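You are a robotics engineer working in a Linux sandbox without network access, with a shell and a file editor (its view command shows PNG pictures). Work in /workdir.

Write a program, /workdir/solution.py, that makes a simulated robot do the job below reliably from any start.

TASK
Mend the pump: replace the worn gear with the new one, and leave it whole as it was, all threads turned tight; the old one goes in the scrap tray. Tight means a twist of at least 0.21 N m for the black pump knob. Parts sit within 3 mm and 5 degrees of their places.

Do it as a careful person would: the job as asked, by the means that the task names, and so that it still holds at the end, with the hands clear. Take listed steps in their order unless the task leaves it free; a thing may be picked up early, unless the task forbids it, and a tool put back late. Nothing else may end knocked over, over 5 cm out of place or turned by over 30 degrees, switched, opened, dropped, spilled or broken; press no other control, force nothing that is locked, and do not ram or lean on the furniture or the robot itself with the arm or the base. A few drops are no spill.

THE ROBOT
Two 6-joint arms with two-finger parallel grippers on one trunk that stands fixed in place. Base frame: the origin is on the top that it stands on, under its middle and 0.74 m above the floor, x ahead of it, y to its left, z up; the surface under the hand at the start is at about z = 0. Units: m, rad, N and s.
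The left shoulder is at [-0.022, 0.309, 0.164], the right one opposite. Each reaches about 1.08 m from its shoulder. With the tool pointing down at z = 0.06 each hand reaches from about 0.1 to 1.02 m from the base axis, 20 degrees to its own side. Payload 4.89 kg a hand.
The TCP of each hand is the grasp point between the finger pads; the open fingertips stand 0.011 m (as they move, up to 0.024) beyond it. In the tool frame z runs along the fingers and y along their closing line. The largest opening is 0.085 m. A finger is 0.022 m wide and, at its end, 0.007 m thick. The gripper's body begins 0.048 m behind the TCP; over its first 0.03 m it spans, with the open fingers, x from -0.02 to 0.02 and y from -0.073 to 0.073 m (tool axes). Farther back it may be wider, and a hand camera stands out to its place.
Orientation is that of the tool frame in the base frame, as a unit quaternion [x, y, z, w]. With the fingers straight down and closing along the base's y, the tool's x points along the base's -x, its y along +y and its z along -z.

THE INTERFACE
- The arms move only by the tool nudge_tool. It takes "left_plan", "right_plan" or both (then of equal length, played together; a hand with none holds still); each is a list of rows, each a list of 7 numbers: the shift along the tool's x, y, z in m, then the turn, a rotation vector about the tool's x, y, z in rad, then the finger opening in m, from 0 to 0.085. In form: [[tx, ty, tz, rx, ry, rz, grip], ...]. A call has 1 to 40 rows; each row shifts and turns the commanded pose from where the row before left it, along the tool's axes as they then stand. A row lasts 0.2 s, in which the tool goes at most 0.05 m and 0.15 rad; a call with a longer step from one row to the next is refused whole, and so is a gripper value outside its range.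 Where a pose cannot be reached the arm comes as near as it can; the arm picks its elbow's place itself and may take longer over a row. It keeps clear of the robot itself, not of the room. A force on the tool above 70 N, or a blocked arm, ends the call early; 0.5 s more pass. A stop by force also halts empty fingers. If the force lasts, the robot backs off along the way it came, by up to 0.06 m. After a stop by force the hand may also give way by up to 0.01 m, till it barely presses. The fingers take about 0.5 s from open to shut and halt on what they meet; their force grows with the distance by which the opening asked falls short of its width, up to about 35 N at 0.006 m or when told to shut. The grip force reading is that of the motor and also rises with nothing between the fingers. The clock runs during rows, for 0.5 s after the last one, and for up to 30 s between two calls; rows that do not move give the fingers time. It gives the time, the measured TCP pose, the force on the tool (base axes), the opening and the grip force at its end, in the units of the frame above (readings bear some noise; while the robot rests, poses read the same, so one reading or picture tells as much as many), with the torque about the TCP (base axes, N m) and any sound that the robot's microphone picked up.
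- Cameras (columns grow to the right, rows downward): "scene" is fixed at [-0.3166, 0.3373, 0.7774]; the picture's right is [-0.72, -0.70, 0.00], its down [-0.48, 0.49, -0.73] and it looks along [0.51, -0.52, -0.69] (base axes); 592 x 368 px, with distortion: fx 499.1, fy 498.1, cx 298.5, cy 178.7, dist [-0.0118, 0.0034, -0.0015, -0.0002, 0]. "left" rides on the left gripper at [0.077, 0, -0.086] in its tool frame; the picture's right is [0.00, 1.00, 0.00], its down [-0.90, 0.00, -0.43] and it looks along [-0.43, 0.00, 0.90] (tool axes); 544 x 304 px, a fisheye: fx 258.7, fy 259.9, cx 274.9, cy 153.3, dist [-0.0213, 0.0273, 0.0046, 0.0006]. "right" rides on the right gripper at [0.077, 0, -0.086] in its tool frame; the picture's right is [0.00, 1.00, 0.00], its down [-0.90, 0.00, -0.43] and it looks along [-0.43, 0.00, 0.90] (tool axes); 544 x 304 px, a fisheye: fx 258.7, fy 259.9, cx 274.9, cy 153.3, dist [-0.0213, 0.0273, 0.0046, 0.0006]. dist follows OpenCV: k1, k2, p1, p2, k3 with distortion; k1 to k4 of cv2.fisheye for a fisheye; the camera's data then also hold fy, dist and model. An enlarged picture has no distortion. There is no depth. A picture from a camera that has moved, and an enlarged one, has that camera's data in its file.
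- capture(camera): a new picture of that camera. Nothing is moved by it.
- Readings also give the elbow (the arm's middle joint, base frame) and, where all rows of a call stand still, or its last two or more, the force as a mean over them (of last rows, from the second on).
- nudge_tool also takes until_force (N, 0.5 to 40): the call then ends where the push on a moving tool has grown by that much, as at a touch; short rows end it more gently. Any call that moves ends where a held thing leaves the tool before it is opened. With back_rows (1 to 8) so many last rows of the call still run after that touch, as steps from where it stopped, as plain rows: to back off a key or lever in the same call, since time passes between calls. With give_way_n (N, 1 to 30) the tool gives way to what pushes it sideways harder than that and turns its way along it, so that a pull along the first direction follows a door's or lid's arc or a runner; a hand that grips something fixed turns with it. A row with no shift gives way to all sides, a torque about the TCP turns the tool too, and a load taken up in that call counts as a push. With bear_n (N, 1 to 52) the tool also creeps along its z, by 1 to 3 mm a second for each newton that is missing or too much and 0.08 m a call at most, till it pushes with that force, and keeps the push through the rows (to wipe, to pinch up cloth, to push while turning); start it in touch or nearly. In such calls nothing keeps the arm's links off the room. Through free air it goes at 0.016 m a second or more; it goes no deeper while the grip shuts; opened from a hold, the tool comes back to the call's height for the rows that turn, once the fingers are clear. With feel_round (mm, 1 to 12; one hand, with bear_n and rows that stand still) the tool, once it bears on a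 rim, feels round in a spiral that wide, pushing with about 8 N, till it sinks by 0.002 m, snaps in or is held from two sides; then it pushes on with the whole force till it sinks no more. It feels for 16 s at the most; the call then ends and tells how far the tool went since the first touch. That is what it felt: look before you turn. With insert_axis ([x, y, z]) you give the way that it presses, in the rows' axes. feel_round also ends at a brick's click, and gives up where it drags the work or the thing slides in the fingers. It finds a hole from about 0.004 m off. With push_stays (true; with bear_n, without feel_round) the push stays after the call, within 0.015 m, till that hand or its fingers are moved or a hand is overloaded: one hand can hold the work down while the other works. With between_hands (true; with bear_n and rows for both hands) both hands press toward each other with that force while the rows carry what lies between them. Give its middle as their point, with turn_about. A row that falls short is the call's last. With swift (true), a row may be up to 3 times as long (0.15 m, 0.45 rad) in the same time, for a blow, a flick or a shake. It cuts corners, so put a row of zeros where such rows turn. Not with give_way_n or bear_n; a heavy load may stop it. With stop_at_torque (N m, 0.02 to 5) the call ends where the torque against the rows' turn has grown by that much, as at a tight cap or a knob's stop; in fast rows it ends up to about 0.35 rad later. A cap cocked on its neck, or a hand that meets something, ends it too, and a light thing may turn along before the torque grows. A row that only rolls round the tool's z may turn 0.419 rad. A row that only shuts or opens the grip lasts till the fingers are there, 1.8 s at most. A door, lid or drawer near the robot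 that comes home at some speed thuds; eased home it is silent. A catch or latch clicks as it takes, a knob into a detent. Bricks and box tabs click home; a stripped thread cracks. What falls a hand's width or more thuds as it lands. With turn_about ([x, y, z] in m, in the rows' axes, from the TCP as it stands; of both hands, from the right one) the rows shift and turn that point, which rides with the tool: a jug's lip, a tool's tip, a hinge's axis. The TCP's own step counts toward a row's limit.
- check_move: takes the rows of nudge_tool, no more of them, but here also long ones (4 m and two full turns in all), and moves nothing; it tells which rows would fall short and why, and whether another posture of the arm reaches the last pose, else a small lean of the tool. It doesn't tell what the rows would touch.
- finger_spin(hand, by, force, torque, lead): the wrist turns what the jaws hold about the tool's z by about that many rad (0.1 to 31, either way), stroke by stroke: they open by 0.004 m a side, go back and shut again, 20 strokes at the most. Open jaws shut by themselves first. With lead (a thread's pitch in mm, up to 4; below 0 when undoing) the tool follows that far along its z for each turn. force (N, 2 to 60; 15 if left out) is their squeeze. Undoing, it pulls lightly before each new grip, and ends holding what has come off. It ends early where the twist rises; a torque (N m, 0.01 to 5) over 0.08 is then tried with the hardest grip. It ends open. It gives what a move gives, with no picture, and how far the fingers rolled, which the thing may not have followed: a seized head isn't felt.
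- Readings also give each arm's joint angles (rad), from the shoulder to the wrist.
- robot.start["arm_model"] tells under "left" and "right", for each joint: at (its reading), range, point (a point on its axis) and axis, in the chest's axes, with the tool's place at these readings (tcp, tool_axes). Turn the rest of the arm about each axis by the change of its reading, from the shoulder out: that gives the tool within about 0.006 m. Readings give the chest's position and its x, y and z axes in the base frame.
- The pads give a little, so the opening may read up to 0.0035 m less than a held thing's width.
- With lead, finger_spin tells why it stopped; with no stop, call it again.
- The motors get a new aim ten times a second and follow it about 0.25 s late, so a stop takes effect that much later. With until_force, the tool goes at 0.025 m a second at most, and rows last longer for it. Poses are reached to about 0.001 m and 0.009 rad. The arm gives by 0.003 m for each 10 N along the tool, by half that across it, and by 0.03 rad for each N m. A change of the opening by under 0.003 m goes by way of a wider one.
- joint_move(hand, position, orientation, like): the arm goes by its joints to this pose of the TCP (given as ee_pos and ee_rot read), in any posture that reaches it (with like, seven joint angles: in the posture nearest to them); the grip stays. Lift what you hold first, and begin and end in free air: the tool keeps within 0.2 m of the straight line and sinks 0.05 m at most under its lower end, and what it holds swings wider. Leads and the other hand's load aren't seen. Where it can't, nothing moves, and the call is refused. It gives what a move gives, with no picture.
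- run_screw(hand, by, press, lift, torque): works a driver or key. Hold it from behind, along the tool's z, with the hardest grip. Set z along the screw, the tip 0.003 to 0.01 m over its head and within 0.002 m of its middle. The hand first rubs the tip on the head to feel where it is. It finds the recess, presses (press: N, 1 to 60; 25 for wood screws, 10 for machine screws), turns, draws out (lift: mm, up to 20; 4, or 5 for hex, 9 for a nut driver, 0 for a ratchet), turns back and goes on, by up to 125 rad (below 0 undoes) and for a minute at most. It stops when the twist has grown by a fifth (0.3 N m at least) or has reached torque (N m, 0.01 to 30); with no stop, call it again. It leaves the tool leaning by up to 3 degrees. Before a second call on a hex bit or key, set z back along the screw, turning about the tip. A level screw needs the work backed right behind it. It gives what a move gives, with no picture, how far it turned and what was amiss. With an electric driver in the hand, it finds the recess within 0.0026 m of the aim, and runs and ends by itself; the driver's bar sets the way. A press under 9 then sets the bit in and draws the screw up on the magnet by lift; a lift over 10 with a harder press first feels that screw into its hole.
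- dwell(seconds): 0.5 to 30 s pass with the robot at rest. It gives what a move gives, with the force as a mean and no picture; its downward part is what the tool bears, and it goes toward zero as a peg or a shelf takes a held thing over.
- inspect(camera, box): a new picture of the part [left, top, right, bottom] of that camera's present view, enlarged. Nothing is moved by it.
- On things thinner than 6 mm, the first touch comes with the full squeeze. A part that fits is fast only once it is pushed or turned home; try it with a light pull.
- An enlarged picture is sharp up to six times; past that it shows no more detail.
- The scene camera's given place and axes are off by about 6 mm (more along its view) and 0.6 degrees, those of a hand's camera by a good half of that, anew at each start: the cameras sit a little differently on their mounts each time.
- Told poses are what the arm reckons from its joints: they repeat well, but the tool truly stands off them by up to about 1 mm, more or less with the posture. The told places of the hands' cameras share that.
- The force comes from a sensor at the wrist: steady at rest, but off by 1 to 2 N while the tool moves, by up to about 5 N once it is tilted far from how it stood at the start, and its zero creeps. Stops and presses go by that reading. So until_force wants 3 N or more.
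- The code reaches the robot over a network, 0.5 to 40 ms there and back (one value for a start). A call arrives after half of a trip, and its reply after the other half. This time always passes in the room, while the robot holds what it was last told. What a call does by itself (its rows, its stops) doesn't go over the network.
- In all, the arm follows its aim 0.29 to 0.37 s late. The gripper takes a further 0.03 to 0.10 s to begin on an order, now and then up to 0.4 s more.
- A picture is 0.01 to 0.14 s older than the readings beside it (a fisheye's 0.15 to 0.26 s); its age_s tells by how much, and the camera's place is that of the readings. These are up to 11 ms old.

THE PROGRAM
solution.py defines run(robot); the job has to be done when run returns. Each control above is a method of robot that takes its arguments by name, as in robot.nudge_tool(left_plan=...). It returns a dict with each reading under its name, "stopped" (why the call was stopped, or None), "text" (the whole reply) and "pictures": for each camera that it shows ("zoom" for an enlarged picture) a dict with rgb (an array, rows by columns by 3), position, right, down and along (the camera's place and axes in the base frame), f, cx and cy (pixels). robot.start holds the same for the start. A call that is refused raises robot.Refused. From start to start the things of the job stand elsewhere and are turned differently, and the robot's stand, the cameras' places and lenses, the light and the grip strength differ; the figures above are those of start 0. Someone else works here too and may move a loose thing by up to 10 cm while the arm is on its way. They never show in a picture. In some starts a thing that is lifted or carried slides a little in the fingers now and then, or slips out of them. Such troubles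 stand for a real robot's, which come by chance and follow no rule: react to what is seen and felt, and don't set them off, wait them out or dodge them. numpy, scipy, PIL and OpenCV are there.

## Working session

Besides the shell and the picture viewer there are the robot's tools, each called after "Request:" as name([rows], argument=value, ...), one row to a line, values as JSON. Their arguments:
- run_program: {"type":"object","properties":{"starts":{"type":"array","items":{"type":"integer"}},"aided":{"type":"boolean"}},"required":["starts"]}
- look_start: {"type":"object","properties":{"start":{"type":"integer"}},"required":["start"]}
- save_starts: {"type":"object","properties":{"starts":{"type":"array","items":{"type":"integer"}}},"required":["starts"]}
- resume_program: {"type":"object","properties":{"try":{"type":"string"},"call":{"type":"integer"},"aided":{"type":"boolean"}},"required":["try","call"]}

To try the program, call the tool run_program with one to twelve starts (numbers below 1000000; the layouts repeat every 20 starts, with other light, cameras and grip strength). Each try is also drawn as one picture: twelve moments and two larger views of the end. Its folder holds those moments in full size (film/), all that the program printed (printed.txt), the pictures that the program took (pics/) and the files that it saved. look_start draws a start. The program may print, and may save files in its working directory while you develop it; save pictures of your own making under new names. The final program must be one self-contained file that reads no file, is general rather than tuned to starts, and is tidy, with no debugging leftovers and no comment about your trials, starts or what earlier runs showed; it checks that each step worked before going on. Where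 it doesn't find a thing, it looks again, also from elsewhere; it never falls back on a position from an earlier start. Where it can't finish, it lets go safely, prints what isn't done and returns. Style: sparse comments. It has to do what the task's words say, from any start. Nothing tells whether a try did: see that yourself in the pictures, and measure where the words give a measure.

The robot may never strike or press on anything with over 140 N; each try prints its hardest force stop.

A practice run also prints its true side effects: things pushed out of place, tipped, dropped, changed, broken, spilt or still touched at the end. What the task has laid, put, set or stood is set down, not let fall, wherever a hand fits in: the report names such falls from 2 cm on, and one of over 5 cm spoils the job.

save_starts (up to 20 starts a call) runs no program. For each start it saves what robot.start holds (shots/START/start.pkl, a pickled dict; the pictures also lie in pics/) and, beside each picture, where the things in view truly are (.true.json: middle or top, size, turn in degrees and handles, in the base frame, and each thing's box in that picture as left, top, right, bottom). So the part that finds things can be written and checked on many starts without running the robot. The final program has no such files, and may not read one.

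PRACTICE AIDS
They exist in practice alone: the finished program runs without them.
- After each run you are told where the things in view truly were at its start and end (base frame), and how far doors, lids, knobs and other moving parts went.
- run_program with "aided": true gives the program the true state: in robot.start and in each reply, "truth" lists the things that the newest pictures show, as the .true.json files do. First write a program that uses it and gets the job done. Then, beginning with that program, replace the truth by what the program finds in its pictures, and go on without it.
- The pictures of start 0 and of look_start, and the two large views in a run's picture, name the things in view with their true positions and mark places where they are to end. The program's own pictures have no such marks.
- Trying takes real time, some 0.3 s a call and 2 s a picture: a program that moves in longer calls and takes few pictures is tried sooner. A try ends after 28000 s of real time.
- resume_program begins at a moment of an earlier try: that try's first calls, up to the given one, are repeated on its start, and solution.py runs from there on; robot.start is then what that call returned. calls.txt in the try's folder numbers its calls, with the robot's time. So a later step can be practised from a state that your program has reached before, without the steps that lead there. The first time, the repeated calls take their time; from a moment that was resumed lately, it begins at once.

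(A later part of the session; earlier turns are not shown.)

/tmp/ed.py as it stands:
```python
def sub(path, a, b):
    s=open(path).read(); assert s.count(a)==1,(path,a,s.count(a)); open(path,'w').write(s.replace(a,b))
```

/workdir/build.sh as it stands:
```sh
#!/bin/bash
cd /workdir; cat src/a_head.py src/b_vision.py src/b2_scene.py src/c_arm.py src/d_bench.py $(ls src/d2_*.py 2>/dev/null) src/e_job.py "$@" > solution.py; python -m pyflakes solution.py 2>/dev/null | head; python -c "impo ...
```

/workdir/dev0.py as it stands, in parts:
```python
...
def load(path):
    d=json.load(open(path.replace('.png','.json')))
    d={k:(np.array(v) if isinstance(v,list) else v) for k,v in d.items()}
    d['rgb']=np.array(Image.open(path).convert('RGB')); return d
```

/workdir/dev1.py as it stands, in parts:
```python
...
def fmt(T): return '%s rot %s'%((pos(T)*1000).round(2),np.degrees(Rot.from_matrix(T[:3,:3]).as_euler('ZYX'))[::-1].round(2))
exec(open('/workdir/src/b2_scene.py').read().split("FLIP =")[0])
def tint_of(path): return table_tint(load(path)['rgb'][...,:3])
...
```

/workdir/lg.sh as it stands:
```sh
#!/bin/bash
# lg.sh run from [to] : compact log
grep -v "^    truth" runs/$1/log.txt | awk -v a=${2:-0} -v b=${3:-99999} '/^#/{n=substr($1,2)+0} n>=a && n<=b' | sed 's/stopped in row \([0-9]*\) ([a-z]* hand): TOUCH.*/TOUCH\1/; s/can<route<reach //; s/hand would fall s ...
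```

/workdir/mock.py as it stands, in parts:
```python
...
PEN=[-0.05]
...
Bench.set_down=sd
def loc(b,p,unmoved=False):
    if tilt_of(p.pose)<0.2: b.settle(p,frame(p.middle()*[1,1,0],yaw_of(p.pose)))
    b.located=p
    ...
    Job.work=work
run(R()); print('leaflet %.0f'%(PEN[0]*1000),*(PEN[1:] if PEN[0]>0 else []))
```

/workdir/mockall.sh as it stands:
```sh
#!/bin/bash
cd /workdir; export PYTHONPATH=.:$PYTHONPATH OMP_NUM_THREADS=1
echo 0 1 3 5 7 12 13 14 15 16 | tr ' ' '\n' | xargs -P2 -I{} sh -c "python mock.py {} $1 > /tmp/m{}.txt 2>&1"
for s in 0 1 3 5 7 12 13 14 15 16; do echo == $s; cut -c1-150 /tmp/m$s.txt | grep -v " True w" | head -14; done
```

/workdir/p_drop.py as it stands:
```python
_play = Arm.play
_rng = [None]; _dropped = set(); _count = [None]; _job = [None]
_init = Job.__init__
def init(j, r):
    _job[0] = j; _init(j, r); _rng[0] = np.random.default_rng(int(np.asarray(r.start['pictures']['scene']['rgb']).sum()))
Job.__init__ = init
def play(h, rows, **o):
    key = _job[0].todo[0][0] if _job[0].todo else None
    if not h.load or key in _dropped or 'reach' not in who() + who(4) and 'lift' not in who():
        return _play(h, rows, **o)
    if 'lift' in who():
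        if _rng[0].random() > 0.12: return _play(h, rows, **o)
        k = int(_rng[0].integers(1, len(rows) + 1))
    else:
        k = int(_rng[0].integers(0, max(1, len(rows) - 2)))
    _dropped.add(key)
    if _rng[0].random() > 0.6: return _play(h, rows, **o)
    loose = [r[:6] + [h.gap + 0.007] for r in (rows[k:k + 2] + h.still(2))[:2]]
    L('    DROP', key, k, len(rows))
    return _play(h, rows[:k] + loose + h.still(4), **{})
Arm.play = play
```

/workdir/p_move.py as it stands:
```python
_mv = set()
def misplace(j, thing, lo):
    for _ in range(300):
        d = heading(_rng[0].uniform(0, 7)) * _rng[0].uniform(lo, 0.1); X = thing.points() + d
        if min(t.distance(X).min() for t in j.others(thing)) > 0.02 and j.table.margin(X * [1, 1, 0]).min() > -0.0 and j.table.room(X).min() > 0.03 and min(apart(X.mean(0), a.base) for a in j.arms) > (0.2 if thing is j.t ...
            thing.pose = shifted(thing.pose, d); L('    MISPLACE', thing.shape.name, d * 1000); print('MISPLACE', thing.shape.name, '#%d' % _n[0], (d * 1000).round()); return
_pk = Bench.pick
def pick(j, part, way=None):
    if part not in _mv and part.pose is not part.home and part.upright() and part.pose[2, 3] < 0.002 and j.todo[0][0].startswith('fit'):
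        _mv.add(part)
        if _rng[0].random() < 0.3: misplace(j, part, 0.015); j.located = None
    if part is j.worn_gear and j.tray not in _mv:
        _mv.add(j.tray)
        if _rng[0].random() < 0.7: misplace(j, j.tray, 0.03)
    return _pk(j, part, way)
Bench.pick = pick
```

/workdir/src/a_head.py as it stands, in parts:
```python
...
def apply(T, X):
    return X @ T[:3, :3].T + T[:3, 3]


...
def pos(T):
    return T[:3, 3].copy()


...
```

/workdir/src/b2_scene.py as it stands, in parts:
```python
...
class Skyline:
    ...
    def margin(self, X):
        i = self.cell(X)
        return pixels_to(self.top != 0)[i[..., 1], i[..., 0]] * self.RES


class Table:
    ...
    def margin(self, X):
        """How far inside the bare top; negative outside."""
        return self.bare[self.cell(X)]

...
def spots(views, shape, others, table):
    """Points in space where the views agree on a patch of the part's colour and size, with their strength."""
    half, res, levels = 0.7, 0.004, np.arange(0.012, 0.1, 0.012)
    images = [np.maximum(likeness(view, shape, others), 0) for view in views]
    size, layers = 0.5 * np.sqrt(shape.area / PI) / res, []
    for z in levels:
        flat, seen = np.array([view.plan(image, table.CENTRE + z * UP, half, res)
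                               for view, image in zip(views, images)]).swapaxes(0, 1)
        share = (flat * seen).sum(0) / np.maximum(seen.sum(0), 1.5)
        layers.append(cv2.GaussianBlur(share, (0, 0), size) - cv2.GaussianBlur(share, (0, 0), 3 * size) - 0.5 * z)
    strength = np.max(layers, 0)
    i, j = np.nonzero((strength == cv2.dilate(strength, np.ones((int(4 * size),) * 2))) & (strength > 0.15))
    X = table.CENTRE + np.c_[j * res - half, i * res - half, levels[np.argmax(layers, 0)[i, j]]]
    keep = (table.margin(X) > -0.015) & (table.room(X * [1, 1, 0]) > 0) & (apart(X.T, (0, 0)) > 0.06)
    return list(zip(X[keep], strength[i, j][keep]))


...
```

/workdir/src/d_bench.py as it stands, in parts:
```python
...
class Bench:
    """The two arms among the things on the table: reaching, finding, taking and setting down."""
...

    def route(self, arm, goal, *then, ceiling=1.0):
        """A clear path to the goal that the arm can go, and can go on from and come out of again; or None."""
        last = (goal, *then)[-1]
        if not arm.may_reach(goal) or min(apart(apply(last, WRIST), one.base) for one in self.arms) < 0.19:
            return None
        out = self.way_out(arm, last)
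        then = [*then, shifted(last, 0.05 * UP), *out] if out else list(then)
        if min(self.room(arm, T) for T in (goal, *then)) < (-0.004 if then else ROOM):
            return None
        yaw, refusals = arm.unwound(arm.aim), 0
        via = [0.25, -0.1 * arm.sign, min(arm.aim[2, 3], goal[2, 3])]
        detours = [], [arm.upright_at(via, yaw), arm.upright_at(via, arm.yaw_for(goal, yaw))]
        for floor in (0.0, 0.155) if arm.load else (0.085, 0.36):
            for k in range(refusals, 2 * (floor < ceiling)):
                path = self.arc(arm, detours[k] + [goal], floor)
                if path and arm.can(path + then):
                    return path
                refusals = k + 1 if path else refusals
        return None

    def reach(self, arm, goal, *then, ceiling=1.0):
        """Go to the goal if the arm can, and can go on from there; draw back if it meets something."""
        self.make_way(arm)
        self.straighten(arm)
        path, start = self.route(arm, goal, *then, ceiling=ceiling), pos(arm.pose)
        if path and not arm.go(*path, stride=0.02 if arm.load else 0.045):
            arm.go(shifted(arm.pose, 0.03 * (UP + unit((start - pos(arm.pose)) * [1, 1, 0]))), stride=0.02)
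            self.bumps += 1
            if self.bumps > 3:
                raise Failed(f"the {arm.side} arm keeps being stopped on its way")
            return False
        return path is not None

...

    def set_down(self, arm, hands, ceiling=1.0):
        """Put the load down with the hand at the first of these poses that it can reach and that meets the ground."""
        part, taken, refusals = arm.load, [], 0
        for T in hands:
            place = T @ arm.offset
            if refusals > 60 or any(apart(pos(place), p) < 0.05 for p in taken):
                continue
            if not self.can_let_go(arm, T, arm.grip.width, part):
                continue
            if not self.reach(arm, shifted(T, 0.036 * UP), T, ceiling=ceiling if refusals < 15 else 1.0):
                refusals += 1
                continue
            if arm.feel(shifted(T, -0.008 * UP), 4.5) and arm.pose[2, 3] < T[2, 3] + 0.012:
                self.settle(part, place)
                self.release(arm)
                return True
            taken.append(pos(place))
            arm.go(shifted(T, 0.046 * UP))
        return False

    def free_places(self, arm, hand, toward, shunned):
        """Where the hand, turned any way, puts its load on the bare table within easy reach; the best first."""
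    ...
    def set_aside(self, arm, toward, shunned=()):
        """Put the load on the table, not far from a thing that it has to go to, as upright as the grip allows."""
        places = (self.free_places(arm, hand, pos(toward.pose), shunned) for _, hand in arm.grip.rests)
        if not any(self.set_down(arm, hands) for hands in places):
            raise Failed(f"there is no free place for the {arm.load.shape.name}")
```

```bash
cd /workdir && cat > /tmp/e8.py <<'EOF'
import sys; sys.path.insert(0,'/tmp')
from ed import sub
p='/workdir/src/d_bench.py'
sub(p,'self.route(arm, goal, *then, ceiling=ceiling)','self.route(arm, goal, *then, low=low)')
sub(p,'def reach(self, arm, goal, *then, ceiling=1.0)','def reach(self, arm, goal, *then, low=False)')
sub(p,'def route(self, arm, goal, *then, ceiling=1.0)','def route(self, arm, goal, *then, low=False)')
sub(p,'''        for floor in (0.0, 0.155) if arm.load else (0.085, 0.36):
            for k in range(refusals, 2 * (floor < ceiling)):
''','''        for floor in (0.0,) if low else (0.0, 0.155) if arm.load else (0.085, 0.36):
            for k in range(refusals, 2):
''')
sub(p,'def set_down(self, arm, hands, ceiling=1.0)','def set_down(self, arm, hands, low=False)')
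sub(p,'T, ceiling=ceiling if refusals < 15 else 1.0)','T, low=low)')
sub(p,'''        places = (self.free_places(arm, hand, pos(toward.pose), shunned) for _, hand in arm.grip.rests)
        if not any(self.set_down(arm, hands) for hands in places):
''','''        if not any(self.set_down(arm, self.free_places(arm, hand, pos(toward.pose), shunned), low)
                   for _, hand in arm.grip.rests for low in (True, False)):
''')
p='/workdir/src/b2_scene.py'
sub(p,'''    return list(zip(X[keep], strength[i, j][keep]))
''','''    return list(zip(X[keep], (strength[i, j] - 0.2 * (table.margin(X) < 0.01))[keep]))
''')
p='/workdir/mock.py'
sub(p,'''def loc(b,p''','''_rc=Bench.reach; HI=[]
def rc(b,arm,*a,**k):
    _go=arm.go
    def go(*path,**kk):
        if arm.load: HI.append('%s%.0f'%(arm.load.shape.name[0],1000*max(apply(T@arm.offset,arm.load.shape.points)[:,2].min() for T in path)))
        return _go(*path,**kk)
    arm.go=go
    try: return _rc(b,arm,*a,**k)
    finally: arm.go=_go
Bench.reach=rc
def loc(b,p''')
sub(p,"print('leaflet %.0f'%(PEN[0]*1000),","print('leaflet %.0f'%(PEN[0]*1000),*HI[:20],")
EOF
python /tmp/e8.py && ./build.sh dbg.py && ./mockall.sh | grep -v "mended" | sed 's/pick.*//' | cut -c1-140; grep -n "margin(X) <" -B6 -A2 src/b2_scene.py | cut -c1-140
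```

```text
1835 solution.py
== 0
calls 274 robot s 463 real s 10
leaflet -19 k97 k97 c97 w97 n108 n108 n113 c99 k99 k99
== 1
calls 260 robot s 444 real s 8
leaflet -19 k97 k97 c97 w97 n97 c99 k99 k99
== 3
calls 259 robot s 441 real s 8
leaflet -18 k97 k97 c97 w97 n97 c99 k99 k99
== 5
   right worn gear False w12 [178.  -36.4  30. ] y72.0 t0.0 
calls 357 robot s 499 real s 15
leaflet -26 k97 k97 c97 w78 w114 w114 n114 n114 n97 c99 k99 k99
== 7
calls 260 robot s 445 real s 6
leaflet -50 k97 k97 c97 w97 n78 c99 k99 k99
== 12
calls 274 robot s 460 real s 8
leaflet -46 k97 k97 c97 w97 n114 n114 n97 c99 k99 k99
== 13
calls 260 robot s 445 real s 8
leaflet -32 k97 k97 c97 w97 n78 c99 k99 k99
== 14
   right worn gear False w12 [176.   63.6  30. ] y72.0 t0.0 
calls 295 robot s 485 real s 11
leaflet -50 k97 k97 c97 w97 w108 w108 n97 c99 k99 k99
== 15
   right worn gear False w12 [180.   12.6  30. ] y72.0 t0.0 
calls 288 robot s 483 real s 9
leaflet -31 k97 k97 c97 w97 w114 w114 n97 c99 k99 k99
== 16
   right worn gear False w12 [130.  -87.4  30. ] y72.0 t0.0 
calls 305 robot s 517 real s 11
leaflet -18 k97 k97 c97 w97 w108 w108 n109 n108 n97 c99 k99 k99
188-        share = (flat * seen).sum(0) / np.maximum(seen.sum(0), 1.5)
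189-        layers.append(cv2.GaussianBlur(share, (0, 0), size) - cv2.GaussianBlur(share, (0, 0), 3 * size) - 0.5 * z)
190-    strength = np.max(layers, 0)
191-    i, j = np.nonzero((strength == cv2.dilate(strength, np.ones((int(4 * size),) * 2))) & (strength > 0.15))
192-    X = table.CENTRE + np.c_[j * res - half, i * res - half, levels[np.argmax(layers, 0)[i, j]]]
193-    keep = (table.margin(X) > -0.015) & (table.room(X * [1, 1, 0]) > 0) & (apart(X.T, (0, 0)) > 0.06)
194:    return list(zip(X[keep], (strength[i, j] - 0.2 * (table.margin(X) < 0.01))[keep]))
195-
196-
```

```bash
cd /workdir && ./build.sh dbg.py p_drop.py p_move.py
```

```text
1872 solution.py
```

Request:
run_program(starts=[40,53,55,41,42,44,46,49], aided=true)

```text
start 40: the program ran to its end; ended at 764 s after 411 calls; force stops 0; side effects: pump knob on the floor; picture: runs/020_start40/film.png
truly, at the start (base frame, m): new gear middle [0.193, -0.345, 0.018], turned 46.0 degrees; white pump cover middle [0.23, -0.12, 0.058], turned -90.0 degrees; black pump knob middle [0.23, -0.069, 0.082], turned -90.0 degrees; black pump knob middle [0.23, -0.171, 0.082], turned -90.0 degrees; scrap tray top [0.23, 0.15, 0.004], turned -87.0 degrees; leaflet middle [0.416, -0.117, 0.133], turned -90.0 degrees; scrap tray middle [0.23, 0.15, 0.014], turned -87.0 degrees
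truly, at the end (base frame, m): white pump cover middle [0.23, -0.119, 0.058], turned -90.0 degrees; black pump knob middle [0.25, 0.0, 0.012], turned -11.0 degrees; worn gear middle [0.23, 0.147, 0.022], turned -62.0 degrees; scrap tray top [0.23, 0.15, 0.004], turned -87.0 degrees
SLIP knob #70 [ 233.3 -184.9   98.4] y-176.2 t0.2
SLIP cover #165 [ 144.7 -148.3   54.8] y89.9 t0.4
MISPLACE scrap tray #192 [-47.  49.   0.]
SLIP new gear #274 [ 215.4 -327.8   40.1] y82.3 t6.1
SLIP knob #352 [ 241.8 -210.6   74.3] y147.7 t0.3
Stopped (Failed): the knob was not found
Not done: fit and tighten the first knob; fit and tighten the second knob; check the result
calls 411 robot s 764 real s 1121

start 53: the program ran to its end; ended at 984 s after 500 calls; force stops 0; side effects: none; picture: runs/020_start53/film.png
truly, at the start (base frame, m): new gear middle [0.186, 0.133, 0.018], turned 172.0 degrees; white pump cover middle [0.28, 0.08, 0.058], turned -90.0 degrees; black pump knob middle [0.28, 0.131, 0.082], turned -90.0 degrees; black pump knob middle [0.28, 0.029, 0.082], turned -90.0 degrees; scrap tray top [0.28, 0.35, 0.004], turned -87.0 degrees; grease carton middle [0.61, 0.51, 0.02], turned -82.0 degrees; leaflet middle [0.564, 0.191, 0.133], turned -83.0 degrees; scrap tray middle [0.28, 0.35, 0.014], turned -87.0 degrees
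truly, at the end (base frame, m): steel drive gear middle [0.28, 0.096, 0.048], turned -90.0 degrees; new gear middle [0.28, 0.064, 0.048], turned 72.0 degrees; white pump cover middle [0.28, 0.079, 0.058], turned -90.0 degrees; black pump knob middle [0.28, 0.131, 0.081], turned 43.0 degrees; black pump knob middle [0.28, 0.029, 0.081], turned 47.0 degrees; worn gear middle [0.277, 0.338, 0.022], turned -126.0 degrees; scrap tray top [0.28, 0.35, 0.004], turned -87.0 degrees; leaflet middle [0.564, 0.191, 0.133], turned -83.0 degrees; scrap tray middle [0.28, 0.35, 0.014], turned -87.0 degrees
SLIP cover #122 [279.8 -60.   36. ] y-0.4 t0.4
SLIP worn gear #154 [278.5 114.2  97.4] y71.8 t0.1
MISPLACE new gear #231 [-28.  42.   0.]
SLIP new gear #263 [227.9 101.1  56.4] y126.6 t0.3
SLIP cover #311 [282.1 -17.7  95.6] y21.5 t0.0
SLIP knob #380 [364.8  46.5  28.5] y-162.6 t0.5
The pump is mended.
calls 500 robot s 984 real s 1466

start 55: the program ran to its end; ended at 1314 s after 835 calls; force stops 0; side effects: none; picture: runs/020_start55/film.png
truly, at the start (base frame, m): new gear middle [0.186, -0.201, 0.018], turned -5.0 degrees; white pump cover middle [0.18, 0.03, 0.058], turned -90.0 degrees; black pump knob middle [0.18, 0.081, 0.082], turned -90.0 degrees; black pump knob middle [0.18, -0.021, 0.082], turned -90.0 degrees; scrap tray top [0.18, 0.3, 0.004], turned -87.0 degrees; grease carton middle [0.51, 0.46, 0.02], turned -82.0 degrees; leaflet middle [0.369, 0.094, 0.133], turned -95.0 degrees
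truly, at the end (base frame, m): new gear middle [0.18, 0.013, 0.048], turned -72.0 degrees; white pump cover middle [0.18, 0.03, 0.058], turned 90.0 degrees; black pump knob middle [0.192, 0.142, 0.012], turned 9.0 degrees; black pump knob middle [0.46, -0.29, 0.012], turned -99.0 degrees; worn gear middle [0.18, 0.299, 0.022], turned -113.0 degrees; scrap tray top [0.18, 0.3, 0.004], turned -87.0 degrees; leaflet middle [0.369, 0.094, 0.133], turned -95.0 degrees
SLIP knob #69 [185.4 -55.4  80.6] y124.7 t0.3
SLIP knob #127 [195.3 135.3  52. ] y138.8 t0.0
MISPLACE scrap tray #161 [  9. -61.   0.]
MISPLACE new gear #216 [ 50. -23.   0.]
SLIP cover #266 [174.3  14.2  98.6] y90.0 t0.3
SLIP knob #578 [ 187.8 -151.9  150.3] y-7.2 t145.7
MISPLACE knob #647 [88. -5.  0.]
Stopped (Failed): the knob does not go into its place
Not done: fit and tighten the first knob; fit and tighten the second knob; check the result
calls 835 robot s 1314 real s 1968

start 41: the program ran to its end; ended at 1206 s after 626 calls; force stops 0; side effects: none; picture: runs/020_start41/film.png
truly, at the start (base frame, m): new gear middle [0.224, -0.227, 0.018], turned -68.0 degrees; white pump cover middle [0.23, -0.02, 0.058], turned -90.0 degrees; black pump knob middle [0.23, 0.031, 0.082], turned -90.0 degrees; black pump knob middle [0.23, -0.071, 0.082], turned -90.0 degrees; scrap tray top [0.23, 0.25, 0.004], turned -87.0 degrees; leaflet middle [0.455, -0.152, 0.133], turned -101.0 degrees; grease carton middle [0.56, 0.41, 0.02], turned -82.0 degrees
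truly, at the end (base frame, m): steel drive gear middle [0.23, -0.004, 0.048], turned -90.0 degrees; new gear middle [0.23, -0.036, 0.048], turned -35.0 degrees; white pump cover middle [0.23, -0.019, 0.058], turned -90.0 degrees; black pump knob middle [0.23, 0.031, 0.081], turned -40.0 degrees; black pump knob middle [0.23, -0.071, 0.081], turned -124.0 degrees; worn gear middle [0.231, 0.246, 0.022], turned -72.0 degrees; scrap tray top [0.23, 0.25, 0.004], turned -87.0 degrees; leaflet middle [0.455, -0.152, 0.133], turned -101.0 degrees; scrap tray middle [0.23, 0.25, 0.014], turned -87.0 degrees
SLIP knob #70 [242.7 -99.5  90.7] y-177.3 t0.2
SLIP knob #123 [299.3 100.   37.9] y-164.3 t0.3
SLIP cover #153 [235.1   1.1  97.5] y91.4 t3.9
MISPLACE scrap tray #188 [-33. -72.   0.]
SLIP new gear #243 [ 222.  -181.1   26.3] y-170.3 t0.4
MISPLACE cover #280 [34. 84.  0.]
SLIP cover #309 [310.5  84.8  46.7] y89.8 t0.3
SLIP knob #376 [ 297.9 -250.8  149.3] y-43.6 t145.6
SLIP knob #541 [329.7 150.5  36.2] y145.0 t0.3
The pump is mended.
calls 626 robot s 1206 real s 1790

start 42: the program ran to its end; ended at 849 s after 384 calls; force stops 0; side effects: none; picture: runs/020_start42/film.png
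truly, at the start (base frame, m): new gear middle [0.231, -0.189, 0.018], turned -20.0 degrees; white pump cover middle [0.23, -0.02, 0.058], turned -90.0 degrees; black pump knob middle [0.23, 0.031, 0.082], turned -90.0 degrees; black pump knob middle [0.23, -0.071, 0.082], turned -90.0 degrees; scrap tray top [0.23, 0.25, 0.004], turned -87.0 degrees; leaflet middle [0.494, 0.088, 0.133], turned -102.0 degrees; grease carton middle [0.56, 0.41, 0.02], turned -82.0 degrees
truly, at the end (base frame, m): steel drive gear middle [0.23, -0.004, 0.048], turned -89.0 degrees; new gear middle [0.227, -0.192, 0.018], turned -16.0 degrees; white pump cover middle [0.34, 0.14, 0.012], turned -90.0 degrees; black pump knob middle [0.227, 0.161, 0.012], turned 35.0 degrees; black pump knob middle [0.341, -0.489, 0.016], turned -86.0 degrees; worn gear middle [0.224, 0.099, 0.014], turned 54.0 degrees; scrap tray top [0.23, 0.25, 0.004], turned -87.0 degrees; leaflet middle [0.494, 0.088, 0.133], turned -102.0 degrees; scrap tray middle [0.23, 0.25, 0.014], turned -87.0 degrees
SLIP knob #70 [ 264.7 -111.9   76.1] y171.1 t0.3
SLIP cover #151 [241.   -5.2  95.2] y89.8 t0.5
SLIP worn gear #195 [230.4  82.   63. ] y106.6 t0.4
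Stopped (Failed): the worn gear could not be picked up
Not done: put the worn gear in the tray; fit the new gear; fit the cover; fit and tighten the first knob; fit and tighten the second knob; check the result
calls 384 robot s 849 real s 1205

start 44: the program ran to its end; ended at 937 s after 576 calls; force stops 0; side effects: none; picture: runs/020_start44/film.png
truly, at the start (base frame, m): new gear middle [0.239, -0.313, 0.018], turned 118.0 degrees; white pump cover middle [0.28, -0.12, 0.058], turned -90.0 degrees; black pump knob middle [0.28, -0.069, 0.082], turned -90.0 degrees; black pump knob middle [0.28, -0.171, 0.082], turned -90.0 degrees; scrap tray top [0.28, 0.15, 0.004], turned -87.0 degrees; leaflet middle [0.573, -0.081, 0.133], turned -79.0 degrees; grease carton middle [0.61, 0.31, 0.02], turned -82.0 degrees; scrap tray middle [0.28, 0.15, 0.014], turned -87.0 degrees
truly, at the end (base frame, m): new gear middle [0.28, -0.136, 0.048], turned 0.0 degrees; white pump cover middle [0.28, -0.12, 0.058], turned -90.0 degrees; black pump knob middle [0.28, -0.069, 0.081], turned 48.0 degrees; black pump knob middle [0.28, -0.171, 0.081], turned 7.0 degrees; worn gear middle [0.279, 0.15, 0.022], turned -72.0 degrees; scrap tray top [0.28, 0.15, 0.004], turned -87.0 degrees; leaflet middle [0.573, -0.081, 0.133], turned -79.0 degrees; scrap tray middle [0.28, 0.15, 0.014], turned -87.0 degrees
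SLIP knob #70 [ 299.9 -166.6   97.2] y-172.5 t0.4
SLIP new gear #226 [ 238.3 -289.1   45.4] y82.1 t4.5
MISPLACE cover #320 [ 29. -28.   0.]
SLIP cover #349 [ 350.9 -166.5   51.8] y89.8 t0.3
SLIP knob #407 [ 279.8 -192.6   96.6] y94.4 t0.3
MISPLACE knob #500 [  3. -97.   0.]
The pump is mended.
calls 576 robot s 937 real s 1387

start 46: the program ran to its end; ended at 926 s after 500 calls; force stops 0; side effects: none; picture: runs/020_start46/film.png
truly, at the start (base frame, m): new gear middle [0.258, -0.205, 0.018], turned -94.0 degrees; white pump cover middle [0.18, -0.02, 0.058], turned -90.0 degrees; black pump knob middle [0.18, 0.031, 0.082], turned -90.0 degrees; black pump knob middle [0.18, -0.071, 0.082], turned -90.0 degrees; scrap tray top [0.18, 0.25, 0.004], turned -87.0 degrees; leaflet middle [0.486, -0.032, 0.133], turned -84.0 degrees; grease carton middle [0.51, 0.41, 0.02], turned -82.0 degrees
truly, at the end (base frame, m): steel drive gear middle [0.18, -0.004, 0.048], turned -90.0 degrees; new gear middle [0.18, -0.037, 0.048], turned 0.0 degrees; white pump cover middle [0.18, -0.02, 0.058], turned -90.0 degrees; black pump knob middle [0.18, 0.031, 0.081], turned 28.0 degrees; black pump knob middle [0.18, -0.071, 0.081], turned -178.0 degrees; worn gear middle [0.179, 0.248, 0.022], turned -90.0 degrees; scrap tray top [0.179, 0.249, 0.004], turned -87.0 degrees; leaflet middle [0.486, -0.032, 0.133], turned -84.0 degrees; scrap tray middle [0.179, 0.249, 0.014], turned -87.0 degrees
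SLIP knob #68 [179.9 -71.3  97.6] y-142.1 t0.1
SLIP cover #155 [269.4  76.5  48.9] y126.5 t0.2
MISPLACE scrap tray #190 [74. 24.  0.]
SLIP worn gear #200 [221.6 136.3  47.8] y72.2 t0.1
SLIP knob #320 [225.4 -62.6  84. ] y-158.9 t0.6
The pump is mended.
calls 500 robot s 926 real s 1343

start 49: the program ran to its end; ended at 1215 s after 602 calls; force stops 0; side effects: none; picture: runs/020_start49/film.png
truly, at the start (base frame, m): new gear middle [0.392, 0.102, 0.018], turned 52.0 degrees; white pump cover middle [0.28, 0.03, 0.058], turned -90.0 degrees; black pump knob middle [0.28, 0.081, 0.082], turned -90.0 degrees; black pump knob middle [0.28, -0.021, 0.082], turned -90.0 degrees; scrap tray top [0.28, 0.3, 0.004], turned -87.0 degrees; leaflet middle [0.586, 0.032, 0.133], turned -93.0 degrees; grease carton middle [0.61, 0.46, 0.02], turned -82.0 degrees
truly, at the end (base frame, m): new gear middle [0.28, 0.013, 0.048], turned -108.0 degrees; white pump cover middle [0.28, 0.03, 0.058], turned 90.0 degrees; black pump knob middle [0.28, 0.081, 0.081], turned 94.0 degrees; black pump knob middle [0.28, -0.021, 0.081], turned 140.0 degrees; worn gear middle [0.284, 0.3, 0.022], turned -72.0 degrees; scrap tray top [0.28, 0.3, 0.004], turned -87.0 degrees; leaflet middle [0.587, 0.032, 0.133], turned -93.0 degrees; scrap tray middle [0.28, 0.3, 0.014], turned -87.0 degrees
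SLIP knob #67 [279.4 -21.4  98.5] y-147.8 t0.1
SLIP knob #99 [379.5   0.2  35.1] y-173.5 t0.0
SLIP knob #157 [380.1  30.5  40.2] y-165.2 t0.2
SLIP cover #199 [277.2 -58.1 103.4] y34.0 t1.1
SLIP worn gear #245 [282.8 222.4  50.4] y108.1 t0.3
SLIP cover #309 [279.4  29.5  97.7] y90.3 t0.3
SLIP cover #369 [ 308.8 -139.8   35.5] y-23.9 t0.8
The pump is mended.
calls 602 robot s 1215 real s 1700
```

```bash
cd /workdir && echo "== 42"; W=185 ./lg.sh 020_start42 194 384 | grep -v "File\|^ *\^\|^ *~\|refus\|^ no\|go<reach\|spots" | sed 's/fit_freely fit_freely<examine<locate/FIT/; s/ axis.*mid/ mid/; s/play<//' | head -70
```

```text
== 42
#195 t395 r go<lose_load | [230.2 82.1 104.6] y89.8 t0.3 u1.57 gap0.0 f[-0. -0.1 -0.4] tw0.01 
#196 t397 r go<after_slip | [229.9 81.7 154.5] y89.8 t0.3 u1.57 gap0.0 f[-0.1 -0.4 -0.4] tw0.01 
 FIT #214 worn gear n4 spot [224. 104. 12.] -> 0.79 [221.6 113.5 25.1] y55.5 t123.8 mid [222.61 107.38 20.89]
 true: [([0.224, 0.099, 0.014], 54.0, 124)]
#217 t450 r go<grasp | [224.2 97. 76. ] y-80.7 t51.6 u-1.41 gap59.2 f[2.2 -0.3 -1.2] tw0.24 
#218 t452 r feel<grasp | [224.5 96.5 55.8] y-80.8 t51.5 u-1.41 gap59.2 f[2.5 0.4 -0.6] tw0.27 TOUCH7
#219 t453 r go<grasp | [224.4 96.6 75.9] y-80.9 t51.6 u-1.41 gap59.2 f[1.8 0.3 -1.8] tw0.17 
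#220 t456 r go<straighten | [224.1 96.5 159.9] y-80.9 t0.2 u-1.41 gap85.1 f[-0.2 -0.5 -0.8] tw0.01 
 FIT #238 worn gear n4 spot [224. 104. 12.] -> 0.78 [221.6 113.5 25.1] y-16.4 t123.5 mid [222.56 107.32 20.92]
 true: [([0.224, 0.099, 0.014], 54.0, 124)]
#241 t508 r go<grasp | [223.9 97.1 76.2] y-80.9 t51.6 u-1.41 gap59.2 f[2.1 -0.1 -1.3] tw0.23 
#242 t510 r feel<grasp | [224.2 96.7 55.8] y-80.8 t51.3 u-1.41 gap59.2 f[2. 0.2 -1.3] tw0.22 TOUCH7
#243 t511 r go<grasp | [224.2 96.5 76.4] y-80.9 t51.6 u-1.41 gap59.2 f[2.3 0.3 -1.5] tw0.25 
#244 t514 r go<straighten | [224.3 95.7 160. ] y-80.9 t0.1 u-1.41 gap85.1 f[0.2 -0.2 -0.8] tw0.02 
 FIT #262 worn gear n4 spot [224. 104. 12.] -> 0.77 [221.7 113.6 25. ] y126.6 t123.4 mid [222.6 107.37 20.86]
 true: [([0.224, 0.099, 0.014], 54.0, 124)]
#265 t570 r go<grasp | [223.7 96.7 75.8] y-81.4 t51.4 u-1.42 gap59.2 f[2. 0. -0.8] tw0.22 
#266 t572 r feel<grasp | [223.8 96.6 55.3] y-81.4 t51.1 u-1.42 gap59.2 f[2.2 0.9 -0.1] tw0.26 TOUCH7
#267 t573 r go<grasp | [224.1 96.6 76.1] y-81.2 t51.5 u-1.42 gap59.2 f[2.2 -0. -1.9] tw0.23 
#268 t576 r go<straighten | [224.2 96.3 160.1] y-81.5 t0.1 u-1.42 gap85.1 f[0.2 -0.3 -0.7] tw0.02 
 FIT #286 worn gear n4 spot [224. 104. 12.] -> 0.82 [222. 113.8 24.8] y-89.0 t123.8 mid [222.93 107.65 20.64]
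 true: [([0.224, 0.099, 0.014], 54.0, 124)]
#289 t632 r go<grasp | [224.8 97.2 75.5] y-80.9 t51.3 u-1.41 gap59.2 f[2.2 0.3 -1.1] tw0.25 
#290 t633 r feel<grasp | [225. 96.9 55.2] y-81.0 t51.0 u-1.41 gap59.2 f[2. 0.1 -0.9] tw0.22 TOUCH6
#291 t635 r go<grasp | [225. 96.8 76.1] y-80.9 t51.3 u-1.41 gap59.2 f[2.1 0.4 -1.6] tw0.27 
#292 t638 r go<straighten | [224.5 96.9 160. ] y-81.1 t0.0 u-1.42 gap85.1 f[-0.1 -0.3 -0.5] tw0.01 
 FIT #310 worn gear n4 spot [224. 104. 12.] -> 0.81 [221.6 113.6 25.1] y127.0 t123.8 mid [222.62 107.49 20.96]
 true: [([0.224, 0.099, 0.014], 54.0, 124)]
#313 t694 r go<grasp | [224.3 97. 76.1] y-80.7 t51.6 u-1.41 gap59.2 f[2.2 0. -1.2] tw0.25 
#314 t696 r feel<grasp | [224.4 96.6 55.8] y-80.7 t51.3 u-1.41 gap59.2 f[1.8 0.2 -0.8] tw0.21 TOUCH7
#315 t697 r go<grasp | [224.1 96.7 75.9] y-80.8 t51.5 u-1.41 gap59.2 f[1.9 0.2 -1.8] tw0.23 
#316 t700 r go<straighten | [224.2 96.2 160.4] y-81.2 t0.2 u-1.42 gap85.1 f[0.2 -0.2 -0.7] tw0.01 
 FIT #334 worn gear n4 spot [224. 104. 12.] -> 0.80 [221.7 113.8 25.1] y54.8 t123.5 mid [222.69 107.62 20.96]
 true: [([0.224, 0.099, 0.014], 54.0, 124)]
#338 t756 r go<grasp | [224.4 96.9 75.6] y-81.1 t51.7 u-1.42 gap59.2 f[2.2 -0.1 -1.5] tw0.24 
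#339 t758 r feel<grasp | [224.3 96.6 55.8] y-81.1 t51.4 u-1.42 gap59.2 f[2.4 1.3 0. ] tw0.29 TOUCH6
#340 t759 r go<grasp | [224.3 96.8 76.2] y-81.2 t51.5 u-1.42 gap59.2 f[2.1 0.1 -1.9] tw0.23 
#341 t762 r go<straighten | [224.6 97.1 160.5] y-81.1 t0.2 u-1.42 gap85.1 f[-0.1 -0.3 -0.9] tw0.01 
 FIT #359 worn gear n4 spot [224. 104. 12.] -> 0.81 [221.8 113.7 24.9] y163.0 t123.7 mid [222.8 107.52 20.75]
 true: [([0.224, 0.099, 0.014], 54.0, 124)]
#362 t807 r go<grasp | [224.5 97. 75.6] y-80.8 t51.3 u-1.41 gap59.2 f[2.2 0.2 -1.8] tw0.24 
#363 t809 r feel<grasp | [224.5 97. 55.5] y-80.8 t51.1 u-1.41 gap59.2 f[2. 0.6 -1. ] tw0.22 TOUCH7
#364 t810 r go<grasp | [224.5 96.8 76.1] y-80.9 t51.7 u-1.41 gap59.2 f[2.1 0.2 -1.9] tw0.26 
#365 t813 r go<straighten | [224.7 96.1 160.7] y-81.0 t0.2 u-1.41 gap85.1 f[-0.1 -0.6 -0.9] tw0.00 
 FIT #383 worn gear n4 spot [224. 104. 12.] -> 0.82 [221.9 113.5 24.9] y162.7 t123.6 mid [222.82 107.37 20.77]
 true: [([0.224, 0.099, 0.014], 54.0, 124)]
Traceback (most recent call last):
<run_path>.Failed: the worn gear could not be picked up

#384 t849 r go<withdraw | [295.5 20.3 220.3] y130.5 t0.3 u2.28 gap85.1 f[-0.2 -0.1 -0.6] tw0.00 
```

```bash
cd /workdir && echo "== 55"; W=165 ./lg.sh 020_start55 645 840 | grep -v "File\|^ *\^\|^ *~\|refus\|^ no\|views_round\|spots\|grasp\|release\|match\|straighten\|go<reach\|refine look<" | sed 's/fit_freely fit_freely<examine<locate/FIT/; s/ axis.*mid/ mid/; s/play<//' | head -60;  grep -c "^    no" runs/020_start55/log.txt
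```

```text
== 55
 FIT #647 knob n3 spot [330.01 -219.85 15.25] -> 0.98 [330.3 -219.7 0.3] y-20.1 t1.4 mid [330.54 -219.5 15.52]
 true: [([0.192, 0.142, 0.012], 9.0, 0), ([0.33, -0.22, 0.012], -141.0, 0)]
 MISPLACE knob [88. -4.63 0. ]
 FIT #665 knob n3 spot [328. -224. 12.] -> 0.99 [330.2 -219.9 0.6] y160.6 t1.5 mid [330.52 -219.7 15.85]
 true: [([0.192, 0.142, 0.012], 9.0, 0), ([0.33, -0.22, 0.012], -141.0, 0)]
#673 t999 r feel<lift | [330.7 -219.7 41.2] y126.0 t0.1 u2.20 gap31.6 f[-0.1 0.5 -0.9] tw-0.03 
#676 t1009 r feel<set_down | [320.7 -289.6 29.3] y-99.5 t0.3 u-1.74 gap31.6 f[0.4 -0.1 1. ] tw-0.02 TOUCH9
 FIT #687 knob n3 spot [319.98 -290.09 15.25] -> 0.98 [320.7 -289.8 -0.1] y-65.8 t0.7 mid [320.7 -289.62 15.1 ]
 true: [([0.192, 0.142, 0.012], 9.0, 0), ([0.32, -0.29, 0.012], -6.0, 0)]
#695 t1042 r feel<lift | [320.8 -290. 40. ] y142.6 t0.1 u2.49 gap31.6 f[0. -0.3 -0.9] tw-0.04 
#698 t1052 r feel<set_down | [390.6 -300.2 29.3] y-83.4 t0.2 u-1.45 gap31.6 f[0.3 0.1 1.2] tw-0.01 TOUCH9
 FIT #709 knob n3 spot [390.04 -300.34 15.25] -> 0.98 [390.6 -300.8 0.3] y-111.7 t1.4 mid [390.39 -300.55 15.5
 true: [([0.192, 0.142, 0.012], 9.0, 0), ([0.39, -0.301, 0.012], 128.0, 0)]
#717 t1088 r feel<lift | [390.1 -300.8 40.1] y140.7 t0.1 u2.46 gap30.8 f[0.1 -0.2 -0.2] tw-0.04 
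#720 t1098 r feel<set_down | [459.9 -290.2 27.7] y-84.9 t0.1 u-1.48 gap30.8 f[0.6 -0.5 1.5] tw-0.01 TOUCH9
 FIT #734 knob n4 spot [459.99 -289.85 15.25] -> 0.98 [459.4 -290.2 0.5] y142.8 t1.0 mid [459.61 -290.34 15.71
 true: [([0.192, 0.142, 0.012], 9.0, 0), ([0.459, -0.29, 0.012], -98.0, 0)]
#742 t1139 r feel<lift | [459.2 -290.7 41. ] y33.9 t0.1 u0.59 gap30.8 f[0. 0. -0.2] tw-0.03 
#745 t1144 r feel<set_down | [460.7 -290.2 29.2] y33.9 t0.2 u0.59 gap30.8 f[-0.2 -0.6 1.6] tw-0.03 TOUCH9
 FIT #759 knob n4 spot [460.23 -289.84 15.25] -> 0.98 [460.2 -289.7 -0. ] y141.6 t0.9 mid [460.41 -289.8 15.23
 true: [([0.192, 0.142, 0.012], 9.0, 0), ([0.46, -0.29, 0.012], -98.0, 0)]
#767 t1187 r feel<lift | [460.7 -289.5 40.5] y-37.8 t0.1 u-0.66 gap31.6 f[0. -0.3 -1.2] tw-0.03 
#770 t1192 r feel<set_down | [460.2 -289.3 28.8] y-37.8 t0.0 u-0.66 gap31.6 f[0.3 0.2 1.2] tw-0.01 TOUCH9
 FIT #784 knob n4 spot [460.24 -290.18 15.25] -> 0.98 [460.7 -288.8 0.2] y141.9 t0.9 mid [460.87 -289. 15.48]
 true: [([0.192, 0.142, 0.012], 9.0, 0), ([0.46, -0.289, 0.012], -98.0, 0)]
#792 t1230 r feel<lift | [460.5 -288.9 41.5] y33.7 t0.2 u0.59 gap30.8 f[-0.8 0.2 -0.5] tw-0.03 
#795 t1234 r feel<set_down | [460.2 -289.5 29.7] y33.7 t0.1 u0.59 gap30.8 f[0.7 -0.2 0.4] tw-0.01 TOUCH9
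 FIT #809 knob n4 spot [459.88 -290.08 15.25] -> 0.97 [459.6 -289.6 0.4] y141.0 t1.4 mid [459.96 -289.51 15.6 ]
 true: [([0.192, 0.142, 0.012], 9.0, 0), ([0.46, -0.29, 0.012], -99.0, 0)]
#817 t1278 r feel<lift | [460. -290.1 40.7] y-37.7 t0.3 u-0.66 gap31.6 f[-0.3 -0.4 -0.5] tw-0.04 
#820 t1283 r feel<set_down | [460.6 -290.3 29.2] y-37.7 t0.3 u-0.66 gap31.6 f[0.2 -0.4 1.4] tw-0.01 TOUCH9
 FIT #834 knob n4 spot [459.91 -289.93 15.25] -> 0.99 [459.6 -289.9 0.5] y141.6 t1.2 mid [459.95 -289.98 15.72
 true: [([0.192, 0.142, 0.012], 9.0, 0), ([0.46, -0.29, 0.012], -99.0, 0)]
Traceback (most recent call last):
<run_path>.Failed: the knob does not go into its place

#835 t1314 r go<withdraw | [410.4 -323.5 220.2] y34.1 t0.1 u0.59 gap85.2 f[-0.4 0.1 -0.1] tw-0.04 
186
```

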